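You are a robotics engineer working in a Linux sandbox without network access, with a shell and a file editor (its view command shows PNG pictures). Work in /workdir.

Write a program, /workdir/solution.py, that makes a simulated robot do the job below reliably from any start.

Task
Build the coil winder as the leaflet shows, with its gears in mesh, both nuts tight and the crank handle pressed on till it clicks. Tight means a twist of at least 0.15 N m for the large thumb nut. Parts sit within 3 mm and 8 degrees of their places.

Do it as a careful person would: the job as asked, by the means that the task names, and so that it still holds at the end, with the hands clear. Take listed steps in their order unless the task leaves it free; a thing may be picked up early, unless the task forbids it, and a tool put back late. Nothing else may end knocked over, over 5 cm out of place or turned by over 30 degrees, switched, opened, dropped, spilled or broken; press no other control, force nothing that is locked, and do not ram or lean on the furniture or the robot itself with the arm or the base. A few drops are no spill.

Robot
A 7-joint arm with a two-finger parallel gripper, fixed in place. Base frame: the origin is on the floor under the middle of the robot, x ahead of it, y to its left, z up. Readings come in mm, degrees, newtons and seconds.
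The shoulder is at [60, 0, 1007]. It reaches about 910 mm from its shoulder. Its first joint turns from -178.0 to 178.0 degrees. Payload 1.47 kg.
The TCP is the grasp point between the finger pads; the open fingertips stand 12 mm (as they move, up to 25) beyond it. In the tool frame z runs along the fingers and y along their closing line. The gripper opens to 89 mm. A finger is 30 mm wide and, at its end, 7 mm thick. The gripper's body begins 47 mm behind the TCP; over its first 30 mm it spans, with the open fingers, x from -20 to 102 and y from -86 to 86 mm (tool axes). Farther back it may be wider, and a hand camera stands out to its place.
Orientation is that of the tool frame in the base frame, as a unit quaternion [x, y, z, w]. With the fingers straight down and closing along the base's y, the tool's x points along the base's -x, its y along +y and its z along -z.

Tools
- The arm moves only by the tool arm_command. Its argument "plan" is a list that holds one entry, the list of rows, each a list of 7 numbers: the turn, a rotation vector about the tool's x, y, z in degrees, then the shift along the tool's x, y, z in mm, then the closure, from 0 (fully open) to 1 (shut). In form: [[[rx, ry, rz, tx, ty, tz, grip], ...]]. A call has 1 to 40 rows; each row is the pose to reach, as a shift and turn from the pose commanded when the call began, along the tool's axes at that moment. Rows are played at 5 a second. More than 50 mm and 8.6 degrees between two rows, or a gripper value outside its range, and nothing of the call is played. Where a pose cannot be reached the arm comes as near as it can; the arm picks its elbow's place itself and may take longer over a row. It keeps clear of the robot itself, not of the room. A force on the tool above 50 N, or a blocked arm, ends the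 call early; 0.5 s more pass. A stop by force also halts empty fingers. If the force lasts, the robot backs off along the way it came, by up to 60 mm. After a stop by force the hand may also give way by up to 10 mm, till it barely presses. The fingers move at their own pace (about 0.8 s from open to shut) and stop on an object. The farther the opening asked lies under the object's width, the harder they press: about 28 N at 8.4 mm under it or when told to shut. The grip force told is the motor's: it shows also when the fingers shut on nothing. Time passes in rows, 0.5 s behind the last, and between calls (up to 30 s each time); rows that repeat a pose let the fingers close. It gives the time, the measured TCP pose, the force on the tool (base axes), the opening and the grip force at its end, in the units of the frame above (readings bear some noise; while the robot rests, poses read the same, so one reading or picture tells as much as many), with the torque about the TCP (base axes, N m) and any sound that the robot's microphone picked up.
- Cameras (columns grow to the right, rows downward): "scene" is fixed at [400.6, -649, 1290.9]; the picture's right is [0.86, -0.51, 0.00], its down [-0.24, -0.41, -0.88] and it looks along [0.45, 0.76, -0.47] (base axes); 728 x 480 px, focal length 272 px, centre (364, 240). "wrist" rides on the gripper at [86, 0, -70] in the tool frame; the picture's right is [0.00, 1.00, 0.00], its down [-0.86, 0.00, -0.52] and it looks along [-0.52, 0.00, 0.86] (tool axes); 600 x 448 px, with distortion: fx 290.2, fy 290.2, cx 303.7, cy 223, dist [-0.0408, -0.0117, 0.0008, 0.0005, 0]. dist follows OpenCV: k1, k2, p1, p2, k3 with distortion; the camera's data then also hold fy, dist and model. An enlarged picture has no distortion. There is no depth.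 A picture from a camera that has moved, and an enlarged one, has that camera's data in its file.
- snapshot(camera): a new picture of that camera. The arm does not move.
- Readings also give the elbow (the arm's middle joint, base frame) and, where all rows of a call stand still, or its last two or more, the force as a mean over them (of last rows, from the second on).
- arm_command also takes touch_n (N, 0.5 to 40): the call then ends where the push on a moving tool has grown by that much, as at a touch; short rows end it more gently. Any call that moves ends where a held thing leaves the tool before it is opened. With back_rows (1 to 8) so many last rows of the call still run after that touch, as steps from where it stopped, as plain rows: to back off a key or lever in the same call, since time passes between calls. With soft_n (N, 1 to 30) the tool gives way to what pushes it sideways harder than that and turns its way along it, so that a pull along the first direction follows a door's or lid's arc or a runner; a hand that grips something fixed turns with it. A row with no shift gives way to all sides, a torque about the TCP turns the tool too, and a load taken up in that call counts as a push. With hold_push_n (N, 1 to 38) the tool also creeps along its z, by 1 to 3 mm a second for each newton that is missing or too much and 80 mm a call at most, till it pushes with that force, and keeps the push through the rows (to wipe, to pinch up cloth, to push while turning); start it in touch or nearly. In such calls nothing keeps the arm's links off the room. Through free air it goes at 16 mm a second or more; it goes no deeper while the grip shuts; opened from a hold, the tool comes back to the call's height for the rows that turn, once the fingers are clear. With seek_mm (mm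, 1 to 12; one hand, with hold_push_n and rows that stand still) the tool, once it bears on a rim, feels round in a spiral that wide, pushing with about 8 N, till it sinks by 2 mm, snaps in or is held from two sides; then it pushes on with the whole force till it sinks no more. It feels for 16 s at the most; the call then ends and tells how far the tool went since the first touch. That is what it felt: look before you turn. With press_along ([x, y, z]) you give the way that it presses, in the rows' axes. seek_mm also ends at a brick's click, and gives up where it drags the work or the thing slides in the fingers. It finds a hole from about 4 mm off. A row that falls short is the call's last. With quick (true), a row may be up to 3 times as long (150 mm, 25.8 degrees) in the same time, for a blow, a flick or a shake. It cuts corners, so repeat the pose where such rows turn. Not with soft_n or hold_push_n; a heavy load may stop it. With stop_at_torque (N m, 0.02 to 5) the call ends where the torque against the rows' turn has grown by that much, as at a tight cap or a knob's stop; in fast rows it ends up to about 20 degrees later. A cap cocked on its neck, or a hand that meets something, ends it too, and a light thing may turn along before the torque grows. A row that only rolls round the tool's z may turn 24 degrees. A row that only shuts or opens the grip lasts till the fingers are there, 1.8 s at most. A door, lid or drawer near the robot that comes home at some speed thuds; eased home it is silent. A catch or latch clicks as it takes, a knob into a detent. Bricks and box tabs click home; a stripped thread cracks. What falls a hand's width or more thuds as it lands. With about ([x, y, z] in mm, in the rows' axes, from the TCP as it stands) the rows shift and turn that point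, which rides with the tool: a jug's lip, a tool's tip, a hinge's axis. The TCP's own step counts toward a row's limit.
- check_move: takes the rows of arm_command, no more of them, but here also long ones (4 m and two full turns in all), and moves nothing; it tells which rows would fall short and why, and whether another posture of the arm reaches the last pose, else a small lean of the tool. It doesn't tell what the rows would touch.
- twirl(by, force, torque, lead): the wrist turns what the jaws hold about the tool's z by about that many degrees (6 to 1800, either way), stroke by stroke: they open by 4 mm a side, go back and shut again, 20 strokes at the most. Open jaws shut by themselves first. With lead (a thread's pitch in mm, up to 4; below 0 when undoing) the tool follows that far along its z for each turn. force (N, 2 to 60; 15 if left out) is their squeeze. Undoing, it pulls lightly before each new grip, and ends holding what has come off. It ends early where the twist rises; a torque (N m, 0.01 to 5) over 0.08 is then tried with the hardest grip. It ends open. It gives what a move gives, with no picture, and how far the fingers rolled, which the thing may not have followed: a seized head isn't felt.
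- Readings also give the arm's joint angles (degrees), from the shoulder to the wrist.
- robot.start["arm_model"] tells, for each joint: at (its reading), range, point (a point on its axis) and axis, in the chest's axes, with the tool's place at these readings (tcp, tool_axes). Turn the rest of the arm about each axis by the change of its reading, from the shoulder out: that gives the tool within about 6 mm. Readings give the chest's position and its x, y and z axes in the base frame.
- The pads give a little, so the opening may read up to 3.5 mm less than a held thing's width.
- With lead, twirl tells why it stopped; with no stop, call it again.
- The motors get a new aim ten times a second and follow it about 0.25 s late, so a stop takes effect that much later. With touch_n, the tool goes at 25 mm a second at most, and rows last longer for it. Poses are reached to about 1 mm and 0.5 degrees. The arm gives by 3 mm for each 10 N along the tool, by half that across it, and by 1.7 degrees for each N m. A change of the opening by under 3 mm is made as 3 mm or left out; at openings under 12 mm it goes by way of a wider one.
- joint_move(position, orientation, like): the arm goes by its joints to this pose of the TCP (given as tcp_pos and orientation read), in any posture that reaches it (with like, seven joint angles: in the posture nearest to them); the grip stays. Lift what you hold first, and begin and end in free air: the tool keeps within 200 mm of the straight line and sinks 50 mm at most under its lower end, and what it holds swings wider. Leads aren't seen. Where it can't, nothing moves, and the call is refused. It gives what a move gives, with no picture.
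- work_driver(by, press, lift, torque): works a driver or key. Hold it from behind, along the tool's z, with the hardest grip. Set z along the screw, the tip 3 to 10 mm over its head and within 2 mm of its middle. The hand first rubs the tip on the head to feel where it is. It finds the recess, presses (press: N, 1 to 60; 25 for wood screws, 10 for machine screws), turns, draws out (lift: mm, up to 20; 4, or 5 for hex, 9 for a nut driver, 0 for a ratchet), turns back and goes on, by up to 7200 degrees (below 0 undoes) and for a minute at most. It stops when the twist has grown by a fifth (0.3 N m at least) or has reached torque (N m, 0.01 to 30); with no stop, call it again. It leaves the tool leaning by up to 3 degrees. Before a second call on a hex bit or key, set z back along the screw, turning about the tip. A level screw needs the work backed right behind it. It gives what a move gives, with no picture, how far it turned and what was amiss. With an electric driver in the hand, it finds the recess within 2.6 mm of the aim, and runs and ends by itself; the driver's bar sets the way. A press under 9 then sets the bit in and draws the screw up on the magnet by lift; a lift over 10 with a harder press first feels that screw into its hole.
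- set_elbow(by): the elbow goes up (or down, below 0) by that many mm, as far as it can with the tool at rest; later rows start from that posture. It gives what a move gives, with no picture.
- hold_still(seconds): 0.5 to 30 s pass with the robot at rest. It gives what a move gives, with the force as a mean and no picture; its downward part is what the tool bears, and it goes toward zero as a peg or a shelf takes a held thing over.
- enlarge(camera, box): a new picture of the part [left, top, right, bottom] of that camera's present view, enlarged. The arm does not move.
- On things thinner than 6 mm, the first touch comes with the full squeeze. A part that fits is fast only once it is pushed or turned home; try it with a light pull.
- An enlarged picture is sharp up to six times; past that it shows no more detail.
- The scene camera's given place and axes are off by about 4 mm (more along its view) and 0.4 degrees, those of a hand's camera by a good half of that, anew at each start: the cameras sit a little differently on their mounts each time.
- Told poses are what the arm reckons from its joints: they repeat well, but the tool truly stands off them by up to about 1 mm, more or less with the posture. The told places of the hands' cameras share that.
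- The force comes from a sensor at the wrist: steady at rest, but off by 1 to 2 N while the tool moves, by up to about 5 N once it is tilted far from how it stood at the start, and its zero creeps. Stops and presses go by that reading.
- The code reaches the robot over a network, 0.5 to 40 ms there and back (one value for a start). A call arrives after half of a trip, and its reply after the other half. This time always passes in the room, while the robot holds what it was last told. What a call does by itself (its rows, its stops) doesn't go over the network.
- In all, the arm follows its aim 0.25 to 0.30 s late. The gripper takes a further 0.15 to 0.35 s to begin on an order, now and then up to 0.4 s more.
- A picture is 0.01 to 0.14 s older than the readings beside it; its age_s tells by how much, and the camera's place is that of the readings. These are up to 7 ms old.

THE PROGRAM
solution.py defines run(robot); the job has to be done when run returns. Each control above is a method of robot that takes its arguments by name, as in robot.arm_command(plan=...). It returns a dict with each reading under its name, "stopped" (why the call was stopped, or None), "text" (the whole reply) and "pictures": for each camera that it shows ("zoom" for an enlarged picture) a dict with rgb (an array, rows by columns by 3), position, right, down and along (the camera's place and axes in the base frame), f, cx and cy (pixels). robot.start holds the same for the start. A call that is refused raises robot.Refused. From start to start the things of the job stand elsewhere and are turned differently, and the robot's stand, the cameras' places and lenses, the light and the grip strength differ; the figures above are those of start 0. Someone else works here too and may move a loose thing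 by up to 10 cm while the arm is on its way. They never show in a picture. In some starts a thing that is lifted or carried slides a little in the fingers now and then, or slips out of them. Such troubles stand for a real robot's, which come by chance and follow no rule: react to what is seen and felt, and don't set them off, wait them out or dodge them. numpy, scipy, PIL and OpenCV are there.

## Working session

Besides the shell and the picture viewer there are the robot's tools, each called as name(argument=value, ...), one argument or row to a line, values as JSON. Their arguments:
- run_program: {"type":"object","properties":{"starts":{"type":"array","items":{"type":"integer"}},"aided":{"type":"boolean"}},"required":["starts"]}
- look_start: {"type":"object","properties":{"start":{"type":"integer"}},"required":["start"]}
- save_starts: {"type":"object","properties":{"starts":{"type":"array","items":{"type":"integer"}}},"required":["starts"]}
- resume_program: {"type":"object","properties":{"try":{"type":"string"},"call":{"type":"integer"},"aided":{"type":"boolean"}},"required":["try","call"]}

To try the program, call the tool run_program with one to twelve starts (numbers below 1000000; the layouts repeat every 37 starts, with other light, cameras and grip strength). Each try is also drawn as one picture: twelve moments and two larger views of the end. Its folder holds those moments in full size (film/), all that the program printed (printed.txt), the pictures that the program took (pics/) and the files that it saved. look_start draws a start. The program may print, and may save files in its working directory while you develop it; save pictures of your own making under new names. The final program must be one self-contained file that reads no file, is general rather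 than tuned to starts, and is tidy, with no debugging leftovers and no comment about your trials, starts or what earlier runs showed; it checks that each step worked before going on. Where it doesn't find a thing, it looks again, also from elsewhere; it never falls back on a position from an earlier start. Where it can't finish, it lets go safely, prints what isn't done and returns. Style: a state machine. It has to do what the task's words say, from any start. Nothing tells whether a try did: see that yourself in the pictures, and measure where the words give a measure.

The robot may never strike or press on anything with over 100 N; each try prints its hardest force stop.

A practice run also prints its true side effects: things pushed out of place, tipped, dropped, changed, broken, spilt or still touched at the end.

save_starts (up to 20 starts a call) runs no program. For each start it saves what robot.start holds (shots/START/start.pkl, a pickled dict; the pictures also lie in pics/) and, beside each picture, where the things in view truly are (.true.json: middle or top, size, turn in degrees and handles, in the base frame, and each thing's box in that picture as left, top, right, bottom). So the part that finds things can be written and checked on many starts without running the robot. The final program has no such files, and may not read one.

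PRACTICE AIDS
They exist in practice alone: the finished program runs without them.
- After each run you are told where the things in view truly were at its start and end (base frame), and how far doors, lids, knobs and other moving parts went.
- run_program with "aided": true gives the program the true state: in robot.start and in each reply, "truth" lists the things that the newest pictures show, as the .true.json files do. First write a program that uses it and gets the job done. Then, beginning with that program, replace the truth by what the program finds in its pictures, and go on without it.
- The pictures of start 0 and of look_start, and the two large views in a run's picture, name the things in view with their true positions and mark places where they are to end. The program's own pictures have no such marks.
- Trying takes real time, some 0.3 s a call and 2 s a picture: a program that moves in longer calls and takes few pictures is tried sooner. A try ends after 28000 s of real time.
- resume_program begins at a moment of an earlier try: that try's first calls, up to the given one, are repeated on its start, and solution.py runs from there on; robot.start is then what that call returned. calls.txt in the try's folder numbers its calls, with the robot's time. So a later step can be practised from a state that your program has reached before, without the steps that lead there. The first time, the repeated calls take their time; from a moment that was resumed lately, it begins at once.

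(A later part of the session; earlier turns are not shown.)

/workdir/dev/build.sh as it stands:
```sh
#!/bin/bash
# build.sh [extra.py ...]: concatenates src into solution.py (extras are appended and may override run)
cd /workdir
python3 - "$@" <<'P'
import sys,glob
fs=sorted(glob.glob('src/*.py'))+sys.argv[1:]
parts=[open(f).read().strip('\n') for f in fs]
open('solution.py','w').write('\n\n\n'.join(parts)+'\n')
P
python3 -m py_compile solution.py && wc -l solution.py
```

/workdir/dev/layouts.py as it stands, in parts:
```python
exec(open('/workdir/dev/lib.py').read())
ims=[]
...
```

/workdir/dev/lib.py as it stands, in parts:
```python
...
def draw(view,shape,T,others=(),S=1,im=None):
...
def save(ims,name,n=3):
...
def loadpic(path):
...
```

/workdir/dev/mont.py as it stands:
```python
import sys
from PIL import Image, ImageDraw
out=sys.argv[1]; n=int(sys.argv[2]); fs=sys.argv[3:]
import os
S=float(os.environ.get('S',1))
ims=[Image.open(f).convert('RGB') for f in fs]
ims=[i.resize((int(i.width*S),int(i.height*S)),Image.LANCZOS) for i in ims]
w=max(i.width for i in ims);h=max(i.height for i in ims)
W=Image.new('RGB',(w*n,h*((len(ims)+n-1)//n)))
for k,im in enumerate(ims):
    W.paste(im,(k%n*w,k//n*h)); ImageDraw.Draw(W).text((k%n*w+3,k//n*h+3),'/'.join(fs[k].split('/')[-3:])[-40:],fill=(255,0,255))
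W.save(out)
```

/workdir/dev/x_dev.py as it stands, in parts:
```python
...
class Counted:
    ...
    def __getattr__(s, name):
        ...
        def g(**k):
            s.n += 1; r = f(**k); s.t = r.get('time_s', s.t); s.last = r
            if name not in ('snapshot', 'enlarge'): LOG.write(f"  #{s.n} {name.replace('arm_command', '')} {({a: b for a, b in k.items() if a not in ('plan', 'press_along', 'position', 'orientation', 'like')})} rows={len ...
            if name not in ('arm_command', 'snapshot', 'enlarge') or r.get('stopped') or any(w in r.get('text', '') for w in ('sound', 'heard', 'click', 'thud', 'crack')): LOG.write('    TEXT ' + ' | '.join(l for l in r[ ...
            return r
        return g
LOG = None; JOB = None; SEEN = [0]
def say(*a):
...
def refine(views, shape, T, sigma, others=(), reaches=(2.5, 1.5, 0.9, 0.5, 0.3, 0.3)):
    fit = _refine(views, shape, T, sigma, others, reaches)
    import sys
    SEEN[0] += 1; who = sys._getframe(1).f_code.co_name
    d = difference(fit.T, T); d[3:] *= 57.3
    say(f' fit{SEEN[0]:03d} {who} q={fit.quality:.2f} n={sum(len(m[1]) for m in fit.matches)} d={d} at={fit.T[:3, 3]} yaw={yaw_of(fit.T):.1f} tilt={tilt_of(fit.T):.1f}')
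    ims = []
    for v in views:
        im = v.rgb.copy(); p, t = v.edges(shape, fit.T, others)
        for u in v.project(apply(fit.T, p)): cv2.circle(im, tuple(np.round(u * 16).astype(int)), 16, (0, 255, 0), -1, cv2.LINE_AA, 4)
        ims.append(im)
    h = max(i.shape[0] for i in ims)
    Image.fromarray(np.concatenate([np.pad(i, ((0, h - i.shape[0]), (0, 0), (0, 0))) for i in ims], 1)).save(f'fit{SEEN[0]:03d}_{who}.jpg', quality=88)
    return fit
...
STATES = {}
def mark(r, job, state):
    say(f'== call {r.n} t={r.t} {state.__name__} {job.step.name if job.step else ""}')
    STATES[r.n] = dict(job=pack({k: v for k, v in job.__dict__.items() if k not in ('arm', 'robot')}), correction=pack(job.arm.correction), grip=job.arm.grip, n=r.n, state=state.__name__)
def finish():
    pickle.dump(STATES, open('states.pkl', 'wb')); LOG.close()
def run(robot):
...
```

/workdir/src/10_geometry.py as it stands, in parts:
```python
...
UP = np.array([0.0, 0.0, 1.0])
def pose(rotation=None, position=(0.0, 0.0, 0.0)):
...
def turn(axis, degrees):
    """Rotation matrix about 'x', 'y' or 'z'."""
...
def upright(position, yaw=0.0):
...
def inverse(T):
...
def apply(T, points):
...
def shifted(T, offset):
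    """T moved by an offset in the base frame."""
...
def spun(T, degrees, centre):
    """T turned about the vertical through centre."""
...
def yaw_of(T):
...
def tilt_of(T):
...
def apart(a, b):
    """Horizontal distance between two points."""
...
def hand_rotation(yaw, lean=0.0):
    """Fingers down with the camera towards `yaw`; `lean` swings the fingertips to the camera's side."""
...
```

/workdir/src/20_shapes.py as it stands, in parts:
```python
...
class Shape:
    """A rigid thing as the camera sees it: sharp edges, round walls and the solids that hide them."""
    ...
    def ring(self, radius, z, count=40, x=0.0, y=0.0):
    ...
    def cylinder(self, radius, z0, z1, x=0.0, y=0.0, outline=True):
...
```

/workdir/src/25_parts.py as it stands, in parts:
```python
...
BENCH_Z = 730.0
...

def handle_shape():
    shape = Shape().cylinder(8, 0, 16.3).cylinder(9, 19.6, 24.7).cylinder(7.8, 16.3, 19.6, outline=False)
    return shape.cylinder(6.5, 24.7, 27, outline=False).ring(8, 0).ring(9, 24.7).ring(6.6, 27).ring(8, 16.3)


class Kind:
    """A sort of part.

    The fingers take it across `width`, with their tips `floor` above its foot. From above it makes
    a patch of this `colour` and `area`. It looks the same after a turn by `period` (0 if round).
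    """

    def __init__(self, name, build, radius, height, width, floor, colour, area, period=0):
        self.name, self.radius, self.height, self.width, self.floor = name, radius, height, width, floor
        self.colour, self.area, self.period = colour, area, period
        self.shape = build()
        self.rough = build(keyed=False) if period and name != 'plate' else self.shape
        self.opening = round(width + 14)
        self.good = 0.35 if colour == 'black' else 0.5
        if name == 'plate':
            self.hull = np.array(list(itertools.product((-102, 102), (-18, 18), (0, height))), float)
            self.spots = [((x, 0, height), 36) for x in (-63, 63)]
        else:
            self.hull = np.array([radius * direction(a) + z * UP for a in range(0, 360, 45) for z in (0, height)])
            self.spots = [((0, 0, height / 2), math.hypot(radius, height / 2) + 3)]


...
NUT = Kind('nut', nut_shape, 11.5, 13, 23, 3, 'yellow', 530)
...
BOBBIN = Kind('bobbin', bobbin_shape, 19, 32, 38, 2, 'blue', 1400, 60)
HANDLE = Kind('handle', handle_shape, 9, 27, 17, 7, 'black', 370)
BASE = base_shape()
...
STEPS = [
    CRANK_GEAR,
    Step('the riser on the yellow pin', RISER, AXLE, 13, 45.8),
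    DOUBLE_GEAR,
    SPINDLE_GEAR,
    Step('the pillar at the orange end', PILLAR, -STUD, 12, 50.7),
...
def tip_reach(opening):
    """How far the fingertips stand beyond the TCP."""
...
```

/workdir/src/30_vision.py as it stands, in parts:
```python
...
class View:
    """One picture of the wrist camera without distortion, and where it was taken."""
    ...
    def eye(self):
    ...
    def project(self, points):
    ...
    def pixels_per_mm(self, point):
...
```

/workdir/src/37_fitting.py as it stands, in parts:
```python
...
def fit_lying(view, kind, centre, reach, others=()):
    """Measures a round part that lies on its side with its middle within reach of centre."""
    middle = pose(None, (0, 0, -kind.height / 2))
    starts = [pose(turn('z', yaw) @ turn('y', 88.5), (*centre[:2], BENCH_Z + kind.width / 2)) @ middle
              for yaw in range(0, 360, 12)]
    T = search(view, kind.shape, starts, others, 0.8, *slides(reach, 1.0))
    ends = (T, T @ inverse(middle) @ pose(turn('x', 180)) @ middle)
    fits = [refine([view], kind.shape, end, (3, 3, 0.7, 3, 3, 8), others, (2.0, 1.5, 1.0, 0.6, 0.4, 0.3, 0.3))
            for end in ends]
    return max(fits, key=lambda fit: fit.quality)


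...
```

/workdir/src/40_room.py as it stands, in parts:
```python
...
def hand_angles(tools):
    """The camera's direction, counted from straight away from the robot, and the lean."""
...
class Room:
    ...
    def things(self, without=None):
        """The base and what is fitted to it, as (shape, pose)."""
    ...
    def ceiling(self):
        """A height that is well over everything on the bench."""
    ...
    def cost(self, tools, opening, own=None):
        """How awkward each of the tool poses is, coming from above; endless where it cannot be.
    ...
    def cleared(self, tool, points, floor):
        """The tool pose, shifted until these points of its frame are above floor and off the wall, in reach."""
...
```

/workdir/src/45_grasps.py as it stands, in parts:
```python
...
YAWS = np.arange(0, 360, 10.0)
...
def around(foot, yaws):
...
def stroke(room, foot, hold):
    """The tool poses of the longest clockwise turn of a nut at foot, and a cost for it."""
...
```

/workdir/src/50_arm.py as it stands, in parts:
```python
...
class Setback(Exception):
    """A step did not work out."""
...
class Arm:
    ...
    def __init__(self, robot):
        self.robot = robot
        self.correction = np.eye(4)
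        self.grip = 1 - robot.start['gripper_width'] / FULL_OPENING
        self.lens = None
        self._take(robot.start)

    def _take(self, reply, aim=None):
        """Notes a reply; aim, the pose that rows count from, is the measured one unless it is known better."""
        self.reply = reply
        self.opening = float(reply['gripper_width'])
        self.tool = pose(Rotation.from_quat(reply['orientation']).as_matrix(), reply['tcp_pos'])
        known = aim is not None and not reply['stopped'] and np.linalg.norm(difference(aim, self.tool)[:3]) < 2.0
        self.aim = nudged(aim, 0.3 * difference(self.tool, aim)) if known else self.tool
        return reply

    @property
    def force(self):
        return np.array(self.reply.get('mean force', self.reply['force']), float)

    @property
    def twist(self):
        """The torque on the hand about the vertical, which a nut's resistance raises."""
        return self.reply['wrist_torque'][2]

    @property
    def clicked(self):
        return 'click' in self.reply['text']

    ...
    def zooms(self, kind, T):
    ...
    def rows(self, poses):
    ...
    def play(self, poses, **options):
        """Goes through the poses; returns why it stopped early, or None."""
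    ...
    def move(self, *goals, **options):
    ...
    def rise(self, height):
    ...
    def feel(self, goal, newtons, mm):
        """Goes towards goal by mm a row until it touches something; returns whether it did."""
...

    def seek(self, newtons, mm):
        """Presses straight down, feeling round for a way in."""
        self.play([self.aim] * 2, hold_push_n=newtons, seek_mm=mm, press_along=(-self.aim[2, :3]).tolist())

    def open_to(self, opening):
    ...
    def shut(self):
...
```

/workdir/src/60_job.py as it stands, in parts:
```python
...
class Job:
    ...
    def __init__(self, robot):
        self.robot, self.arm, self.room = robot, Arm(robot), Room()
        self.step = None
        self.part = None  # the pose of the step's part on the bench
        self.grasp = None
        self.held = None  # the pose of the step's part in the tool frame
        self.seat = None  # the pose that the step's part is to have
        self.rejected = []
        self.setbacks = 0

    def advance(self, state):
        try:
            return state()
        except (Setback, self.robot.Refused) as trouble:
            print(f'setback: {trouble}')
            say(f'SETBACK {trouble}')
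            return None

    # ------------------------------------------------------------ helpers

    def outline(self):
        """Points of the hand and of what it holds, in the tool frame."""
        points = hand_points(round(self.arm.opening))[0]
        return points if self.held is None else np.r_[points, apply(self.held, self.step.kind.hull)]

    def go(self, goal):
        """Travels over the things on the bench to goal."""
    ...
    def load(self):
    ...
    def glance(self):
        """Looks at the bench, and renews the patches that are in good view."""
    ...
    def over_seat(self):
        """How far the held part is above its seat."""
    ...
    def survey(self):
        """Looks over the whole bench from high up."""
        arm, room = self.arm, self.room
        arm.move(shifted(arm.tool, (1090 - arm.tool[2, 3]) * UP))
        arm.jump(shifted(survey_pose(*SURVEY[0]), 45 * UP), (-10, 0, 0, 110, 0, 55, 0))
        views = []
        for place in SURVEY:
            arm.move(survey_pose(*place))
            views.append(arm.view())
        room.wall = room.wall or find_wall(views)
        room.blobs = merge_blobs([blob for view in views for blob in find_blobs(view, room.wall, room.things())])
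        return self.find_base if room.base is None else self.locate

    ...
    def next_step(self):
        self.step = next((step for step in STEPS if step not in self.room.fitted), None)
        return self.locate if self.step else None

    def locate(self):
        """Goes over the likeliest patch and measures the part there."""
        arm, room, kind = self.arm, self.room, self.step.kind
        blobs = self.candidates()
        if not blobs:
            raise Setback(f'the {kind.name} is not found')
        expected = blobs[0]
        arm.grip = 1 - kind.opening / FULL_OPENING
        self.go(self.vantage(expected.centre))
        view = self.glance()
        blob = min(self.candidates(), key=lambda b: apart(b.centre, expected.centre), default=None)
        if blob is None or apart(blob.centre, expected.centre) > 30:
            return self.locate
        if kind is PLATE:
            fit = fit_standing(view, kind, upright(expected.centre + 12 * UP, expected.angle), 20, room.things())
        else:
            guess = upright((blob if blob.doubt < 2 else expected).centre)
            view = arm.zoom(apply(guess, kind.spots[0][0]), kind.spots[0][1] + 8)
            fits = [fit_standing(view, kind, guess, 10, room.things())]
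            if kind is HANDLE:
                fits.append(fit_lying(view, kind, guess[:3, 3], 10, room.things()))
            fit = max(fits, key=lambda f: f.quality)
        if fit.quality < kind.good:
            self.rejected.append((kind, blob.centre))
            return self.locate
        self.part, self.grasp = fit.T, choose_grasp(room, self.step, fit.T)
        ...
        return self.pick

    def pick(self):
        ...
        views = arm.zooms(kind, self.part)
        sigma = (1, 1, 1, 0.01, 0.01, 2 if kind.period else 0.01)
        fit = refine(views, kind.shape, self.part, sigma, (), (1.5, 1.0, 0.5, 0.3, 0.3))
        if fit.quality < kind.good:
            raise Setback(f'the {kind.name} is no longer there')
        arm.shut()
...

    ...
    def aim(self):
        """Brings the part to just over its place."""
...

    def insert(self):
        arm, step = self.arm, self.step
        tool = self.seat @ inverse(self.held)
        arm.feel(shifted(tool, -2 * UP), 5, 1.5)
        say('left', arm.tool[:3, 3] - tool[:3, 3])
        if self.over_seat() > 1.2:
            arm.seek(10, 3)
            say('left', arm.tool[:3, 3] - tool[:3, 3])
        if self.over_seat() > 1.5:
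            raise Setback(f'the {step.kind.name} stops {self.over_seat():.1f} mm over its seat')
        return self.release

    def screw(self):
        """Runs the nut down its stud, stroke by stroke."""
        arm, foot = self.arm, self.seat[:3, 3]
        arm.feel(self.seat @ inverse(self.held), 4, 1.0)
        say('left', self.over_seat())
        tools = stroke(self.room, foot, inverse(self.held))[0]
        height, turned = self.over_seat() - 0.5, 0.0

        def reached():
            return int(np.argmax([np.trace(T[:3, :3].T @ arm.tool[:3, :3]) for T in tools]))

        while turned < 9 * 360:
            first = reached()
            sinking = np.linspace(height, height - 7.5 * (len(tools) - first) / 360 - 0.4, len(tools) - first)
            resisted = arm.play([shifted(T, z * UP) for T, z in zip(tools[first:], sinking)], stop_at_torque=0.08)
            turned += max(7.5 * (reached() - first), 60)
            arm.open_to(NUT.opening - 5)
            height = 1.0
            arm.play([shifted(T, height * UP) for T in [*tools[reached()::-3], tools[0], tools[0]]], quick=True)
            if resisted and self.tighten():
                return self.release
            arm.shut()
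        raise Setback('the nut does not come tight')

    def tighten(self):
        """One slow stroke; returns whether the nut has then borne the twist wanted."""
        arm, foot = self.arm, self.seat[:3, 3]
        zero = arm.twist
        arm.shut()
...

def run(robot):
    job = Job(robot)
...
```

```bash
cd /workdir
python3 - <<'P'
p='src/25_parts.py'; s=open(p).read()
old=s[s.index("def handle_shape"):s.index("class Kind")]
new='''def handle_shape():
    shape = Shape().cylinder(8, 0, 15.4).cylinder(9, 18.4, 23.7).cylinder(7.8, 15.4, 18.4, outline=False)
    return shape.cylinder(6.5, 23.7, 27, outline=False).ring(8, 0).ring(8, 15.4).ring(9, 23.7).ring(6.6, 27)


'''
s=s.replace(old,new).replace("HANDLE = Kind('handle', handle_shape, 9, 27, 17,","HANDLE = Kind('handle', handle_shape, 9, 27, 18,")
open(p,'w').write(s)

p='src/50_arm.py'; s=open(p).read()
s=s.replace('''        self.lens = None
        self._take''','''        self.lens = None
        self.clicked = False
        self._take''')
s=s.replace('''        self.reply = reply
''','''        self.reply = reply
        self.clicked |= 'click' in reply.get('text', '')
''')
s=s.replace('''    @property
    def clicked(self):
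        return 'click' in self.reply['text']

''','')
s=s.replace('''    def seek(self, newtons, mm):
        """Presses straight down, feeling round for a way in."""
        self.play([self.aim] * 2, hold_push_n=newtons, seek_mm=mm, press_along=(-self.aim[2, :3]).tolist())
''','''    def push(self, newtons, rows, **options):
        """Presses straight down with this force; with seek_mm, it feels round for a way in."""
        self.play([self.aim] * rows, hold_push_n=newtons, press_along=(-self.aim[2, :3]).tolist(), **options)
''')
open(p,'w').write(s)

p='src/60_job.py'; s=open(p).read()
old=s[s.index("    def insert(self):"):s.index("def run(robot)")]
new='''    def insert(self):
        """Lowers the part onto its seat; the handle only as far as it goes lightly."""
        arm, step = self.arm, self.step
        slack = 10.0 if step.kind is HANDLE else 1.2
        arm.clicked = False
        arm.feel(shifted(self.seat @ inverse(self.held), -2 * UP), 5, 1.5)
        say('left', self.over_seat())
        if self.over_seat() > slack:
            arm.push(10, 2, seek_mm=3)
            say('left', self.over_seat())
        if self.over_seat() > slack + 0.3:
            raise Setback(f'the {step.kind.name} stops {self.over_seat():.1f} mm over its seat')
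        return self.release

    def screw(self):
        """Runs the nut down its stud, stroke by stroke, until it is tight."""
        arm, foot = self.arm, self.seat[:3, 3]
        arm.feel(self.seat @ inverse(self.held), 4, 1.0)
        say('left', self.over_seat())
        tools = stroke(self.room, foot, inverse(self.held))[0]
        height, turned = self.over_seat() - 0.5, 0.0

        def reached():
            return int(np.argmax([np.trace(T[:3, :3].T @ arm.tool[:3, :3]) for T in tools]))

        while turned < 9 * 360:
            first = reached()
            sinking = np.linspace(height, height - 7.5 * (len(tools) - first) / 360 - 0.4, len(tools) - first)
            arm.play([shifted(T, z * UP) for T, z in zip(tools[first:], sinking)], stop_at_torque=0.12)
            turned += max(7.5 * (reached() - first), 60)
            arm.open_to(NUT.opening - 5)
            height = 1.0
            arm.play([shifted(T, height * UP) for T in [*tools[reached()::-3], tools[0], tools[0]]], quick=True)
            if self.tighten(7.5 * (len(tools) - 1)):
                return self.release
        raise Setback('the nut does not come tight')

    def tighten(self, sweep):
        """Grips the nut and turns it in small steps while it resists; returns whether it bore the twist wanted."""
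        arm, zero, twists = self.arm, self.arm.twist, []
        arm.shut()
        while len(twists) < 3 or max(twists[-3:]) > 0.05 and len(twists) < min(sweep, 100) // 3:
            arm.play([spun(arm.aim, -3.0, self.seat[:3, 3])])
            twists.append(arm.twist - zero)
            if twists[-1] > 0.235:
                break
        say('twists', np.array(twists))
        return max(twists) > 0.18

    def release(self):
        arm, room, step = self.arm, self.room, self.step
        arm.open_to(step.kind.opening - 5)
        self.held = None
        room.fitted[step] = inverse(room.base) @ self.seat
        arm.rise(45)
        return self.press if step.kind is HANDLE and not arm.clicked else self.check

    def press(self):
        """Presses on the handle with the shut fingertips, harder and harder until it clicks."""
        arm, tool = self.arm, pressing_pose(self.room, apply(self.seat, (0, 0, HANDLE.height)))
        arm.grip = 1.0
        self.go(shifted(tool, 22 * UP))
        arm.feel(shifted(tool, -2 * UP), 5, 1.5)
        for newtons in (15, 25, 38):
            if not arm.clicked:
                arm.push(newtons, 15)
                say('left', arm.tool[2, 3] - tool[2, 3])
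        if not arm.clicked:
            arm.play([shifted(arm.aim, -0.5 * k * UP) for k in range(1, 30)])
        arm.rise(45)
        if not arm.clicked:
            raise Setback('the handle does not click')
        return self.check

    def check(self):
        arm, room, step = self.arm, self.room, self.step
        kind, T = step.kind, room.base @ room.fitted[step]
        fit = refine(arm.zooms(kind, T), kind.shape, T, (1, 1, 2, 0.01, 0.01, 3 if kind.period else 0.01),
                     room.things(step), (1.5, 1.0, 0.6, 0.4, 0.3, 0.3))
        room.fitted[step] = upright(room.fitted[step][:3, 3], yaw_of(inverse(room.base) @ fit.T))
        return self.next_step


'''
s=s.replace(old,new); open(p,'w').write(s)

p='src/45_grasps.py'; s=open(p).read()
s+='''

def pressing_pose(room, point):
    """The best pose in which the shut fingertips rest on the point."""
    holds = [pose(hand_rotation(0, lean)) @ pose(None, (0, 0, -tip_reach(0))) for lean in (0, 3, 6, 9, 12, 16)]
    tools = np.concatenate([around(point, YAWS) @ hold for hold in holds])
    costs = room.cost(pose(None, 12 * UP) @ tools, 14) + (hand_angles(tools)[1] / 6) ** 2
    return tools[costs.argmin()]
'''
open(p,'w').write(s)
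P
cat > dev/x_exp.py <<'P'
STEPS[:] = [STEPS[0], STEPS[9], STEPS[11]]
P
dev/build.sh dev/x_dev.py dev/x_exp.py
```

```text
1660 solution.py
```

run_program(
  starts=[7,1,2],
)

```text
start 7: the program ran to its end; ended at 192 s after 107 calls; force stops 1, the hardest at 51 N; side effects: none; picture: runs/022_start7/film.png
truly, at the start (base frame, mm): winder base middle [507.0, 275.0, 755.0], turned -97.0 degrees; orange crank gear middle [371.0, 387.0, 752.0], turned -103.0 degrees; teal double gear middle [462.0, 560.0, 741.0], turned -106.0 degrees; yellow spindle gear middle [474.0, 481.0, 746.0], turned 160.0 degrees; walnut top plate middle [526.0, 31.0, 745.0], turned -85.0 degrees; white pillar middle [537.0, 538.0, 743.0], turned 44.0 degrees; white pillar middle [565.0, 468.0, 743.0], turned -37.0 degrees; red hand wheel middle [343.0, 273.0, 743.0], turned 12.0 degrees; blue bobbin middle [482.0, -116.0, 746.0], turned 20.0 degrees; large thumb nut middle [455.0, 73.0, 737.0], turned 142.0 degrees; large thumb nut middle [367.0, 165.0, 737.0], turned -63.0 degrees; black crank handle middle [408.0, 269.0, 739.0], turned 71.0 degrees
truly, at the end (base frame, mm): winder base middle [507.0, 275.0, 755.0], turned -97.0 degrees; orange crank gear middle [512.0, 313.0, 766.0], turned -111.0 degrees; teal double gear middle [462.0, 560.0, 741.0], turned -106.0 degrees; yellow spindle gear middle [474.0, 481.0, 746.0], turned 160.0 degrees; walnut top plate middle [526.0, 31.0, 745.0], turned -85.0 degrees; white pillar middle [565.0, 468.0, 743.0], turned -37.0 degrees; red hand wheel middle [511.0, 312.0, 789.0], turned 70.0 degrees; blue bobbin middle [482.0, -116.0, 746.0], turned 20.0 degrees; large thumb nut middle [455.0, 73.0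, 737.0], turned 142.0 degrees; large thumb nut middle [367.0, 165.0, 737.0], turned -63.0 degrees; black crank handle middle [518.0, 331.0, 802.0], turned 94.0 degrees; winder leaflet middle [719.0, 490.0, 863.0], turned -90.0 degrees; plate rest middle [526.0, 31.0, 736.0], turned -85.0 degrees; turntable leaflet middle [721.0, 65.0, 863.0], turned 90.0 degrees; teal turntable base middle [940.0, 290.0, 748.0], turned 90.0 degrees
setback: the handle does not click

start 1: the program ran to its end; ended at 134 s after 72 calls; force stops 0; side effects: none; picture: runs/022_start1/film.png
truly, at the start (base frame, mm): winder base middle [510.0, 204.0, 755.0], turned -123.0 degrees; orange crank gear middle [187.0, 451.0, 752.0], turned 42.0 degrees; teal double gear middle [444.0, 320.0, 741.0], turned 26.0 degrees; purple riser middle [329.0, 507.0, 736.0], turned -166.0 degrees; yellow spindle gear middle [315.0, 455.0, 746.0], turned -113.0 degrees; walnut top plate middle [729.0, 125.0, 745.0], turned -41.0 degrees; white pillar middle [333.0, 343.0, 743.0], turned 89.0 degrees; white pillar middle [516.0, 378.0, 743.0], turned -94.0 degrees; red hand wheel middle [642.0, 94.0, 743.0], turned 139.0 degrees; blue bobbin middle [570.0, 39.0, 746.0], turned -63.0 degrees; large thumb nut middle [422.0, 406.0, 737.0], turned -16.0 degrees; large thumb nut middle [600.0, -47.0, 737.0], turned 169.0 degrees; black crank handle middle [702.0, 49.0, 739.0], turned 118.0 degrees; winder leaflet middle [512.0, 572.0, 863.0], turned -46.0 degrees
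truly, at the end (base frame, mm): winder base middle [509.0, 203.0, 755.0], turned -123.0 degrees; orange crank gear middle [531.0, 235.0, 766.0], turned -3.0 degrees; teal double gear middle [444.0, 320.0, 741.0], turned 26.0 degrees; purple riser middle [329.0, 507.0, 736.0], turned -166.0 degrees; yellow spindle gear middle [315.0, 455.0, 746.0], turned -113.0 degrees; walnut top plate middle [729.0, 125.0, 745.0], turned -41.0 degrees; white pillar middle [333.0, 343.0, 743.0], turned 89.0 degrees; white pillar middle [516.0, 378.0, 743.0], turned -94.0 degrees; red hand wheel middle [531.0, 235.0, 789.0], turned 57.0 degrees; blue bobbin middle [570.0, 39.0, 746.0], turned -63.0 degrees; large thumb nut middle [422.0, 406.0, 737.0], turned -16.0 degrees; large thumb nut middle [600.0, -47.0, 737.0], turned 169.0 degrees; black crank handle middle [702.0, 49.0, 739.0], turned 118.0 degrees; plate rest middle [729.0, 125.0, 736.0], turned -41.0 degrees; stepper driver middle [902.0, -66.0, 749.0], turned -45.0 degrees; stepper driver middle [933.0, -97.0, 749.0], turned -45.0 degrees
setback: the handle is no longer there

start 2: the program ran to its end; ended at 128 s after 73 calls; force stops 0; side effects: none; picture: runs/022_start2/film.png
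truly, at the start (base frame, mm): winder base middle [568.0, 217.0, 755.0], turned -96.0 degrees; orange crank gear middle [490.0, 407.0, 752.0], turned -112.0 degrees; teal double gear middle [601.0, 541.0, 741.0], turned -33.0 degrees; purple riser middle [365.0, 396.0, 736.0], turned 142.0 degrees; yellow spindle gear middle [407.0, 272.0, 746.0], turned 169.0 degrees; walnut top plate middle [597.0, -22.0, 745.0], turned -81.0 degrees; white pillar middle [450.0, 99.0, 743.0], turned -8.0 degrees; white pillar middle [411.0, 533.0, 743.0], turned 82.0 degrees; red hand wheel middle [498.0, -87.0, 743.0], turned 30.0 degrees; blue bobbin middle [390.0, -179.0, 746.0], turned -79.0 degrees; large thumb nut middle [452.0, 192.0, 737.0], turned 28.0 degrees; large thumb nut middle [414.0, -72.0, 737.0], turned 174.0 degrees; black crank handle middle [500.0, -3.0, 739.0], turned -127.0 degrees
truly, at the end (base frame, mm): winder base middle [568.0, 217.0, 755.0], turned -96.0 degrees; orange crank gear middle [572.0, 256.0, 766.0], turned -96.0 degrees; teal double gear middle [601.0, 541.0, 741.0], turned -33.0 degrees; yellow spindle gear middle [407.0, 272.0, 746.0], turned 169.0 degrees; walnut top plate middle [597.0, -22.0, 745.0], turned -81.0 degrees; white pillar middle [450.0, 99.0, 743.0], turned -8.0 degrees; white pillar middle [411.0, 533.0, 743.0], turned 82.0 degrees; red hand wheel middle [572.0, 256.0, 789.0], turned 84.0 degrees; blue bobbin middle [390.0, -179.0, 746.0], turned -79.0 degrees; large thumb nut middle [452.0, 192.0, 737.0], turned 28.0 degrees; large thumb nut middle [414.0, -72.0, 737.0], turned 174.0 degrees; black crank handle middle [500.0, -3.0, 739.0], turned -127.0 degrees; plate rest middle [597.0, -22.0, 736.0], turned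 -81.0 degrees; turntable leaflet middle [771.0, -35.0, 863.0], turned 90.0 degrees; red fuse middle [539.0, -320.0, 747.0], turned -90.0 degrees; stepper driver middle [591.0, -334.0, 749.0], turned -90.0 degrees
setback: the handle is no longer there
```

```bash
cd /workdir; cat > dev/log.sh <<'E'
#!/bin/bash
# log.sh RUN [from-pattern]: compact log
f=/workdir/runs/$1/log.txt
sed -n "/${2:-.}/,\$p" $f | grep -v '^  #.*{} rows.*\] $\|quick\|TEXT gripper_force: [0-9.]*$' | sed 's/stopped in row/SIR/; s/the commanded pos.*//; s/ M=\[[^]]*\]//; s/ n=[0-9]*//; s/  */ /g' | cut -c1-${W:-170}
E
chmod +x dev/log.sh; for s in 7 1 2; do dev/log.sh 022_start$s 'locate the handle'; done
```

```text
== call 65 t=112.1 locate the handle on the wheel
 fit019 fit_standing q=0.18 d=[ 0.37 0.5 -0.11 -0. 0. 0. ] at=[410.5 268.93 729.89] yaw=0.0 tilt=0.0
 fit020 fit_lying q=0.63 d=[-0.43 0.13 -0.04 -0.62 0.2 -1.35] at=[412.67 282.19 738.6 ] yaw=-109.2 tilt=87.8
 fit021 fit_lying q=0.27 d=[-0.2 0.56 -0.01 2.09 -0.79 -2.83] at=[404.56 256.95 739.34] yaw=65.3 tilt=89.3
== call 68 t=115.5 pick the handle on the wheel
 #70 {'touch_n': 6} rows=14 t=123.7 p=[402.8, 252.6, 757.3] F=[2.0, 2.1, 1.4] w=32.0 q=[34, 18, -13, 150, 123, 54, -166] 
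 fit022 pick q=0.59 d=[ 0.26 -0.06 -0.57 0. 0. 0. ] at=[412.93 282.12 738.03] yaw=-109.2 tilt=87.8
 fit023 fit_held q=0.69 d=[ 0.13 0.53 -0.43 0.55 0.46 0. ] at=[412.29 281.93 802.73] yaw=-129.6 tilt=88.3
== call 74 t=127.3 set_down the handle on the wheel
 fit024 fit_held q=0.72 d=[-0.12 -0.03 0. 0.18 0.47 -0. ] at=[414.27 328.99 795.47] yaw=-119.9 tilt=0.7
 #77 {'touch_n': 6} rows=13 t=135.7 p=[423.5, 346.5, 765.3] F=[-0.3, -1.0, -0.4] w=18.0 q=[49, 45, -2, 85, -6, 79, -11] 
 #78 {'touch_n': 2} rows=8 t=137.7 p=[423.8, 346.4, 761.6] F=[-0.4, -1.4, -0.2] w=18.0 q=[49, 45, -2, 85, -6, 79, -11] SIR 8: the force on the tool changed by as much as 
== call 81 t=141.0 locate the handle on the wheel
 fit025 fit_standing q=0.66 d=[ 0.08 0.01 -0.36 0. 0. -0. ] at=[414.58 330.21 729.64] yaw=0.0 tilt=0.0
 fit026 fit_lying q=0.24 d=[ 1.21 -0.39 0.12 -1.78 1.76 -3.45] at=[424.35 340.04 738.77] yaw=-136.0 tilt=86.0
 fit027 fit_lying q=0.17 d=[ 1.07 0.09 -0.05 -0.35 0.31 0.98] at=[406.15 320.46 739.31] yaw=-131.1 tilt=92.0
== call 84 t=143.9 pick the handle on the wheel
 #86 {'touch_n': 6} rows=13 t=149.5 p=[414.6, 330.2, 761.9] F=[-0.3, 0.2, 0.7] w=32.5 q=[46, 23, -3, 125, 2, 32, 12] 
 fit028 pick q=0.64 d=[ 0.54 -0.1 0.22 -0. 0. 0. ] at=[415.12 330.11 729.86] yaw=0.0 tilt=0.0
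 fit029 fit_held q=0.46 d=[-0.19 -0.13 0.28 0.17 0.18 0. ] at=[414.48 330.15 794.88] yaw=-0.0 tilt=0.3
 fit030 fit_held q=0.46 d=[-1.57 -0.92 -0.5 -1.32 2.8 0. ] at=[414.49 330.16 794.9 ] yaw=-0.0 tilt=0.3
== call 90 t=153.2 aim the handle on the wheel
 fit031 fit_held q=0.51 d=[ 0.13 0.14 0.23 -0.14 -0.97 -0. ] at=[479.53 271.76 816.87] yaw=32.9 tilt=0.9
 fit032 fit_turned q=0.89 d=[-0.21 -0.23 0.23 -0. 0. 0. ] at=[512.05 313.22 775.91] yaw=83.0 tilt=0.0
 fit033 fit_held q=0.47 d=[ 0.03 0.05 0.09 -0.14 0.01 0. ] at=[514.51 333.14 808.29] yaw=32.9 tilt=0.1
 fit034 fit_held q=0.44 d=[-0.45 -0.87 -0.13 -1.82 0.75 -0. ] at=[513.67 331.52 805.67] yaw=32.9 tilt=1.2
== call 97 t=161.1 insert the handle on the wheel
 #98 {'touch_n': 5} rows=13 t=164.6 p=[515.0, 333.1, 820.4] F=[-0.3, 0.3, 0.7] w=17.5 q=[39, 28, -3, 104, 3, 48, -29] SIR 13: the force on the tool changed by as much as 
left 1.0408946552886391
== call 98 t=164.6 release the handle on the wheel
== call 100 t=167.7 press the handle on the wheel
 #102 {'touch_n': 5} rows=16 t=174.3 p=[515.1, 333.9, 840.5] F=[-0.4, 0.4, 1.2] w=0.0 q=[36, 26, 0, 104, 0, 50, -44] SIR 16: the force on the tool changed by as much as w
 #103 {'hold_push_n': 15} rows=15 t=177.8 p=[516.9, 336.1, 838.4] F=[-0.6, 2.4, 14.6] w=0.0 q=[36, 26, 0, 104, 0, 49, -44] 
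left -0.47328813433500727
 #104 {'hold_push_n': 25} rows=15 t=181.4 p=[518.4, 339.5, 836.4] F=[-1.5, 2.8, 24.9] w=0.0 q=[36, 27, 0, 104, 0, 48, -44] 
 TEXT mean force: [-1.86, 2.49, 23.72] | gripper_force: 22.3 | heard: snap
left -2.4732881343350073
 #105 {'hold_push_n': 38} rows=15 t=184.9 p=[520.9, 341.3, 835.1] F=[-2.2, 3.3, 38.0] w=0.0 q=[36, 27, 0, 104, 0, 47, -44] 
left -3.773288134334962
 #106 {} rows=29 t=190.2 p=[524.0, 340.7, 836.9] F=[-4.7, -4.3, 8.8] w=0.0 q=[36, 27, 1, 104, 0, 47, -44] SIR 24: the force on the tool passed its limit at 51 N (the read
 TEXT gripper_force: 21.2 | stops so far: 1, the hardest at 51 N
SETBACK the handle does not click
== call 64 t=119.5 locate the handle on the wheel
 fit019 fit_standing q=0.20 d=[-0.37 0.06 0.01 0. 0. -0. ] at=[711.08 46.22 730.01] yaw=-0.0 tilt=0.0
 fit020 fit_lying q=0.57 d=[-0.66 0.53 -0.31 1.23 0.62 -3.41] at=[696.45 62.17 738.33] yaw=-45.5 tilt=89.9
 fit021 fit_lying q=0.38 d=[-0.77 0.59 0.26 1.63 0.95 0.33] at=[709.84 38.86 739.61] yaw=121.2 tilt=89.6
== call 67 t=123.6 pick the handle on the wheel
 #69 {'touch_n': 6} rows=13 t=131.6 p=[708.1, 38.9, 760.5] F=[0.3, -0.3, 0.0] w=32.0 q=[-8, 63, 8, 55, 15, 75, 55] 
 fit022 pick q=0.29 d=[-0.3 -0.17 0.73 -0. -0. 0. ] at=[696.15 62. 739.06] yaw=-45.5 tilt=89.9
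SETBACK the handle is no longer there
== call 65 t=113.3 locate the handle on the wheel
== call 67 t=117.8 locate the handle on the wheel
 fit019 fit_standing q=0.21 d=[ 0.04 0.22 0.15 0. -0. -0. ] at=[502.11 -7.68 730.15] yaw=-0.0 tilt=0.0
 fit020 fit_lying q=0.65 d=[-0.21 -1.02 -0.47 -0.18 0.11 5.66] at=[491.43 -13.14 738.17] yaw=52.4 tilt=88.7
 fit021 fit_lying q=0.36 d=[-0.42 -1.03 0. -1.19 1.15 -1.92] at=[509.28 6.91 739.36] yaw=-145.0 tilt=89.8
== call 70 t=120.0 pick the handle on the wheel
 #72 {'touch_n': 6} rows=14 t=127.8 p=[507.1, 8.4, 759.9] F=[0.8, -0.1, 0.9] w=32.0 q=[11, 28, -2, 116, -20, 56, -31] 
 fit022 pick q=0.32 d=[-0.13 -0.06 0.25 -0. 0. -0. ] at=[491.29 -13.2 738.42] yaw=52.4 tilt=88.7
SETBACK the handle is no longer there
```

```bash
cd /workdir && S=0.7 python3 dev/mont.py /tmp/m.png 3 runs/022_start1/fit020* runs/022_start1/fit022* runs/022_start2/fit022* runs/022_start7/fit025* runs/022_start7/fit031* runs/022_start7/fit034*
```

```text
(no output)
```

View /tmp/m.png

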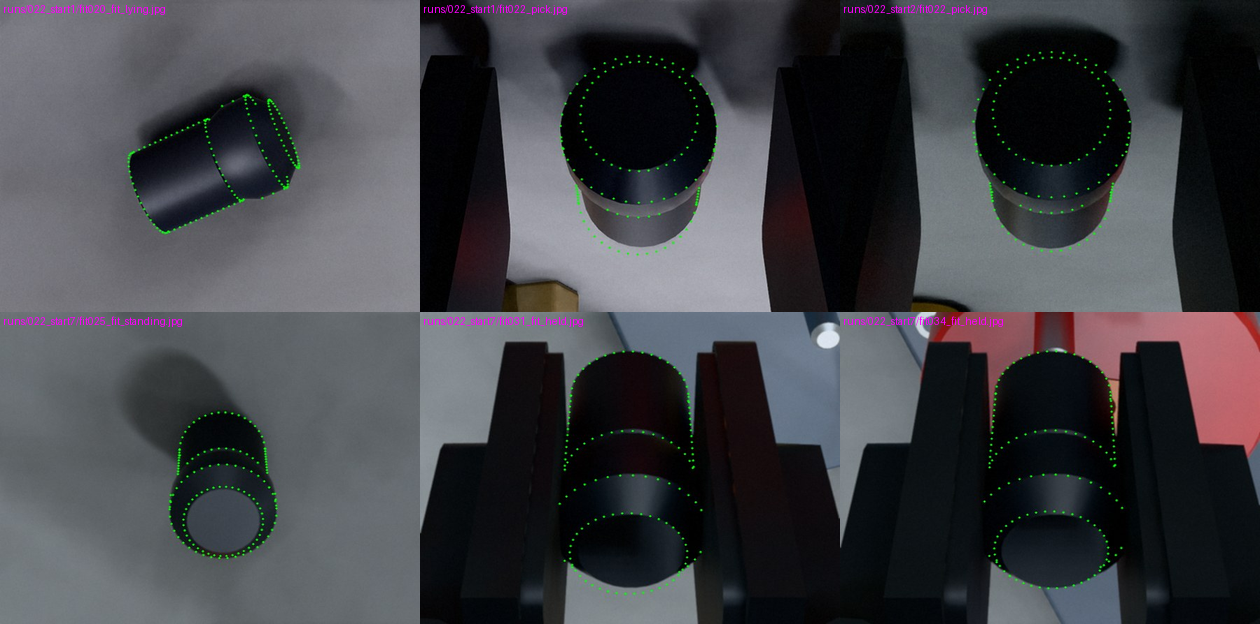

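```bash
cd /workdir && ls runs/022_start7/pics | tail -30 | tr '\n' ' '; grep -n 'enlarge' runs/022_start7/calls.txt | tail -12 | tr '\n' ' '; python3 -c "
import json;d=json.load(open('/workdir/runs/022_start7/pics/'+sorted(__import__('os').listdir('/workdir/runs/022_start7/pics'))[-2]));print(d)"
```

```text
075_zoom.json 075_zoom.png 081_zoom.json 081_zoom.png 083_wrist.json 083_wrist.png 084_zoom.json 084_zoom.png 088_zoom.json 088_zoom.png 092_zoom.json 092_zoom.png 094_zoom.json 094_zoom.png 100_wrist.json 100_wrist.png 103_wrist.json 103_wrist.png 104_zoom.json 104_zoom.png 107_zoom.json 107_zoom.png 111_zoom.json 111_zoom.png 113_zoom.json 113_zoom.png 114_zoom.json 114_zoom.png 116_zoom.json 116_zoom.png 60:60 105.1 s enlarge 65:65 112.1 s enlarge 68:68 115.7 s enlarge 71:71 123.8 s enlarge 74:74 127.3 s enlarge 76:76 132.5 s enlarge 84:84 144.0 s enlarge 87:87 149.5 s enlarge 90:90 153.2 s enlarge 92:92 156.6 s enlarge 93:93 156.7 s enlarge 95:95 158.7 s enlarge {'position': [554.2, 408.9, 910.4], 'right': [0.89, -0.456, -0.0084], 'down': [-0.3861, -0.7632, 0.5182], 'along': [-0.2426, -0.458, -0.8552], 'f': 1381.8, 'cx': 293.8, 'cy': -95.3, 'age_s': 0.037}
```

```bash
cd /workdir && python3 - <<'P'
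p='dev/x_dev.py'; s=open(p).read()
s=s.replace("    ims = []\n","    FITS[SEEN[0]] = dict(who=who, T=fit.T, prior=T, q=fit.quality, sigma=sigma, step=STEPS.index(JOB.step) if JOB.step else None, views=[dict(f=v.f, cx=v.cx, told=v.told, camera=v.camera, opening=v.opening) for v in views])\n    ims = []\n")
s=s.replace("LOG = None; JOB = None;","FITS = {}; LOG = None; JOB = None;").replace("LOG.close()","pickle.dump(FITS, open('fits.pkl', 'wb')); LOG.close()")
s=s.replace("('sound', 'heard', 'click', 'thud', 'crack')","('heard',)")
open(p,'w').write(s)
open('dev/lib.py','a').write('''
def fitviews(run, n):
    """(record, views) of fit number n in a run folder"""
    rec = pickle.load(open(f'/workdir/runs/{run}/fits.pkl', 'rb'))[n]; out = []
    for v in rec['views']:
        for j in sorted(glob.glob(f'/workdir/runs/{run}/pics/*.json')):
            d = json.load(open(j))
            if 'f' in d and abs(d['f'] - v['f']) < .2 and abs(d['cx'] - .5 - v['cx']) < .2 and np.abs(np.array(d['position']) - v['told'][:3, 3]).max() < .06:
                w = View(loadpic(j[:-5] + '.png'), np.eye(4), v['opening']); w.camera = v['camera']; out.append(w); break
    return rec, out
''')
P
cat > /tmp/h.py <<'P'
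exec(open('/workdir/dev/lib.py').read())
st=pickle.load(open('/workdir/runs/022_start7/states.pkl','rb')); C=np.array(st[max(st)]['correction'][1])
def V(n,o): return View(loadpic(f'/workdir/runs/022_start7/pics/{n:03d}_zoom.png'),C,o)
def ly(p): return pose(turn('z',-109.2)@turn('y',88),p)
data=[(V(84,32),ly((412.67,282.19,738.6)),1),(V(88,32),ly((412.93,282.12,738.03)),1),(V(92,18),ly((412.29,281.93,802.73)),0),(V(94,18),upright((414.27,328.99,795.47)),0),
(V(104,32),upright((414.58,330.21,730)),2),(V(107,32),upright((415.12,330.11,730)),2),(V(111,18),upright((414.48,330.15,794.88)),0),(V(113,18),upright((479.53,271.76,816.87)),0),(V(116,18),upright((514.51,333.14,808.29)),0)]
def shape(x):
    r0,z1,z2,r2,z3,rt,H=x
    s=Shape().cylinder(r0,0,z1).cylinder(r2,z2,z3).cylinder(r0-.2,z1,z2,outline=False)
    return s.cylinder(rt-.1,z3,H,outline=False).ring(r0,0).ring(r0,z1).ring(r2,z3).ring(rt,H)
def score(x,show=False):
    s=shape(x); qs=[];ims=[]
    for v,T,m in data:
        f=refine([v],s,T,{0:(1,1,1,2,2,2),1:(1,1,.3,2,2,2),2:(1,1,.2,.01,.01,.01)}[m],(),(1.0,.6,.4,.3,.2))
        vv,pts,found,nrm,stg,span=f.matches[0]; e=((found-v.project(apply(f.T,pts)))*nrm).sum(1)/v.pixels_per_mm(T[:3,3])
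        qs.append((np.exp(-(e/.1)**2)*np.clip(stg/6,0,1)).mean())
        if show: print(round(f.quality,2),f.T[:3,3],round(tilt_of(f.T),1)); ims.append(draw(v,s,f.T))
    if show: save([cv2.resize((255*(i/255.)**.6).astype(np.uint8),None,fx=.75,fy=.75) for i in ims],'/tmp/m.png',3)
    return np.mean(qs)
x=np.array([8,15.4,18.4,9,23.7,6.6,27.]);b=score(x);print(b)
for st in (.4,.2,.1):
    for it in range(3):
        for k in range(7):
            for sg in (-1,1):
                y=x.copy();y[k]+=sg*st;c=score(y)
                if c>b+.001:x,b=y,c
    print(st,x,b)
score(x,True)
P
python3 /tmp/h.py
```

```text
0.5347416469062221
0.4 [ 8.  15.8 18.   9.  23.7  6.2 27. ] 0.6065438793734557
0.2 [ 8.  15.8 18.   9.  23.7  6.2 27. ] 0.6065438793734557
0.1 [ 8.  15.9 17.9  9.  23.7  6.  26.8] 0.7137126370072229
0.63 [412.63 282.16 738.47] 88.0
0.69 [412.93 282.3  737.78] 87.4
0.67 [412.15 281.71 802.45] 86.9
0.72 [414.18 328.83 795.69] 1.3
0.92 [414.7  330.29 729.92] 0.0
0.9 [415.14 330.12 729.89] 0.0
0.66 [414.45 330.12 794.82] 0.1
0.77 [479.39 271.59 816.62] 0.2
0.78 [514.37 332.98 808.02] 0.8
```

```bash
cd /workdir && python3 - <<'P'
p='src/25_parts.py'; s=open(p).read()
old=s[s.index("def handle_shape"):s.index("class Kind")]
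new='''def handle_shape():
    shape = Shape().cylinder(8, 0, 16).cylinder(9, 18, 23.8).cylinder(7.8, 16, 18, outline=False)
    return shape.cylinder(5.9, 23.8, 26.9, outline=False).ring(8, 0).ring(8, 16).ring(9, 23.8).ring(6, 26.9)


'''
s=s.replace(old,new); open(p,'w').write(s)
p='src/37_fitting.py'; s=open(p).read()
s=s.replace("turn('y', 88.5), (*centre[:2], BENCH_Z + kind.width / 2))","turn('y', 88.5), (*centre[:2], BENCH_Z + kind.width / 2 - 0.2))"); open(p,'w').write(s)
p='src/50_arm.py'; s=open(p).read()
s=s.replace("self.clicked |= 'click' in reply.get('text', '')","self.clicked |= any(sound in str(reply.get('heard')) for sound in ('click', 'snap'))")
s=s.replace('''    def push(self, newtons, rows, **options):
        """Presses straight down with this force; with seek_mm, it feels round for a way in."""
        self.play([self.aim] * rows, hold_push_n=newtons, press_along=(-self.aim[2, :3]).tolist(), **options)
''','''    def seek(self, newtons, mm):
        """Presses straight down, feeling round for a way in."""
        self.play([self.aim] * 2, hold_push_n=newtons, seek_mm=mm, press_along=(-self.aim[2, :3]).tolist())
''')
open(p,'w').write(s)

p='src/60_job.py'; s=open(p).read()
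s=s.replace("arm.push(10, 2, seek_mm=3)","arm.seek(10, 3)").replace("slack = 10.0 if step.kind is HANDLE","slack = 5.0 if step.kind is HANDLE")
old=s[s.index("        for newtons in (15, 25, 38):"):s.index("        arm.rise(45)\n        if not arm.clicked")]
new='''        for _ in range(9):
            step = np.r_[(tool[:2, 3] - arm.tool[:2, 3]), -2.0]
            if arm.clicked or arm.play([shifted(arm.aim, step * k / 4) for k in (1, 2, 3, 4, 4)]):
                break
            say('press', arm.force, arm.tool[:3, 3] - tool[:3, 3])
'''
s=s.replace(old,new)
old=s[s.index("    def advance(self, state):"):s.index("    # ------------------------------------------------------------ helpers")]
new='''    def advance(self, state):
        try:
            return state()
        except (Setback, self.robot.Refused) as trouble:
            print(f'setback: {trouble}'[:100])
            say(f'SETBACK {trouble}')
            self.setbacks += 1
            return self.recover if self.setbacks <= 4 else None

'''
s=s.replace(old,new)
s=s.replace("        self.rejected = []\n","        self.home = None  # the base's pose as last found\n        self.rejected = []\n        self.surveys = 0\n")
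s=s.replace('''        self.step = next((step for step in STEPS if step not in self.room.fitted), None)
''','''        self.step = next((step for step in STEPS if step not in self.room.fitted), None)
        self.rejected, self.setbacks, self.surveys = [], 0, 0
''')
s=s.replace('''        arm.move(shifted(arm.tool, (1090 - arm.tool[2, 3]) * UP))
''','''        self.rejected = []
        self.surveys += 1
        arm.grip = 0.0
        high = shifted(arm.tool, (1090 - arm.tool[2, 3]) * UP)
        arm.move(room.cleared(high, self.outline(), 0) if room.wall else high)
''')
s=s.replace('''        if not blobs:
            raise Setback(f'the {kind.name} is not found')
''','''        if not blobs:
            return self.survey if self.surveys < 2 else None
''')
s=s.replace('''        if blob is None or apart(blob.centre, expected.centre) > 30:
''','''        if blob is None or apart(blob.centre, expected.centre) > 30:
            self.rejected.append((kind, expected.centre))
''')
s=s.replace('''        sigma = (1, 1, 1, 0.01, 0.01, 2 if kind.period else 0.01)
        fit = refine(views, kind.shape, self.part, sigma, (), (1.5, 1.0, 0.5, 0.3, 0.3))
        if fit.quality < kind.good:
''','''        sigma = (1, 1, 1, 2, 2, 3) if tilt_of(self.part) > 45 else (1, 1, 1, 0.01, 0.01, 2 if kind.period else 0.01)
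        fit = refine(views, kind.shape, self.part, sigma, (), (1.5, 1.0, 0.5, 0.3, 0.3))
        if fit.quality < 0.7 * kind.good:
''')
s=s.replace('''            arm.open_to(NUT.opening - 5)
            height = 1.0
''','''            arm.open_to(NUT.opening - 5)
            self.held, height = None, 1.0
''')
s=s.replace('''def run(robot)''','''    def recover(self):
        """Backs off after a setback, and decides how to go on."""
        arm = self.arm
        if self.held is not None and arm.opening < self.step.kind.width - 6:
            self.held = None
        if self.held is None and self.step:
            arm.open_to(max(arm.opening, self.step.kind.opening - 5))
        arm.rise(max(0.0, self.room.ceiling() - apply(arm.tool, self.outline())[:, 2].min()))
        if self.held is not None:
            return self.aim if self.grasp.rests is None else self.set_down
        if self.room.base is None:
            return self.survey
        arm.robot.hold_still(seconds=2)
        self.glance()
        return self.locate


def run(robot)''').replace("        return self.next_step\n\n\n    def recover","        return self.next_step\n\n    def recover")
open(p,'w').write(s)

p='dev/x_dev.py'; s=open(p).read()
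s=s.replace('''def mark(r, job, state):
''','''TRUE = {}
def watch(rep, n):
    for x in rep.get('truth') or []:
        if not any(w in x['name'] for w in ('winder base', 'crank gear', 'double gear', 'spindle gear', 'purple riser', 'walnut', 'white pillar', 'red hand', 'blue bobbin', 'large thumb', 'crank handle')): continue
        L = TRUE.setdefault(x['name'], []); k = (np.array(x['centre']), x['tilt'])
        if not any(np.linalg.norm(k[0] - a) < 3 and abs(k[1] - b) < 4 for a, b in L):
            L.append(k)
            if np.linalg.norm(k[0] - rep['tcp_pos']) > 45 or rep['gripper_force'] < 3:
                if n > 20: LOG.write(f"  TRUTH {x['name']} {x['centre']} yaw {x['yaw']} tilt {x['tilt']}\\n")
def mark(r, job, state):
''').replace("s.last = r\n","s.last = r; watch(r, s.n)\n")
open(p,'w').write(s)
P
dev/build.sh dev/x_dev.py
```

```text
1691 solution.py
```

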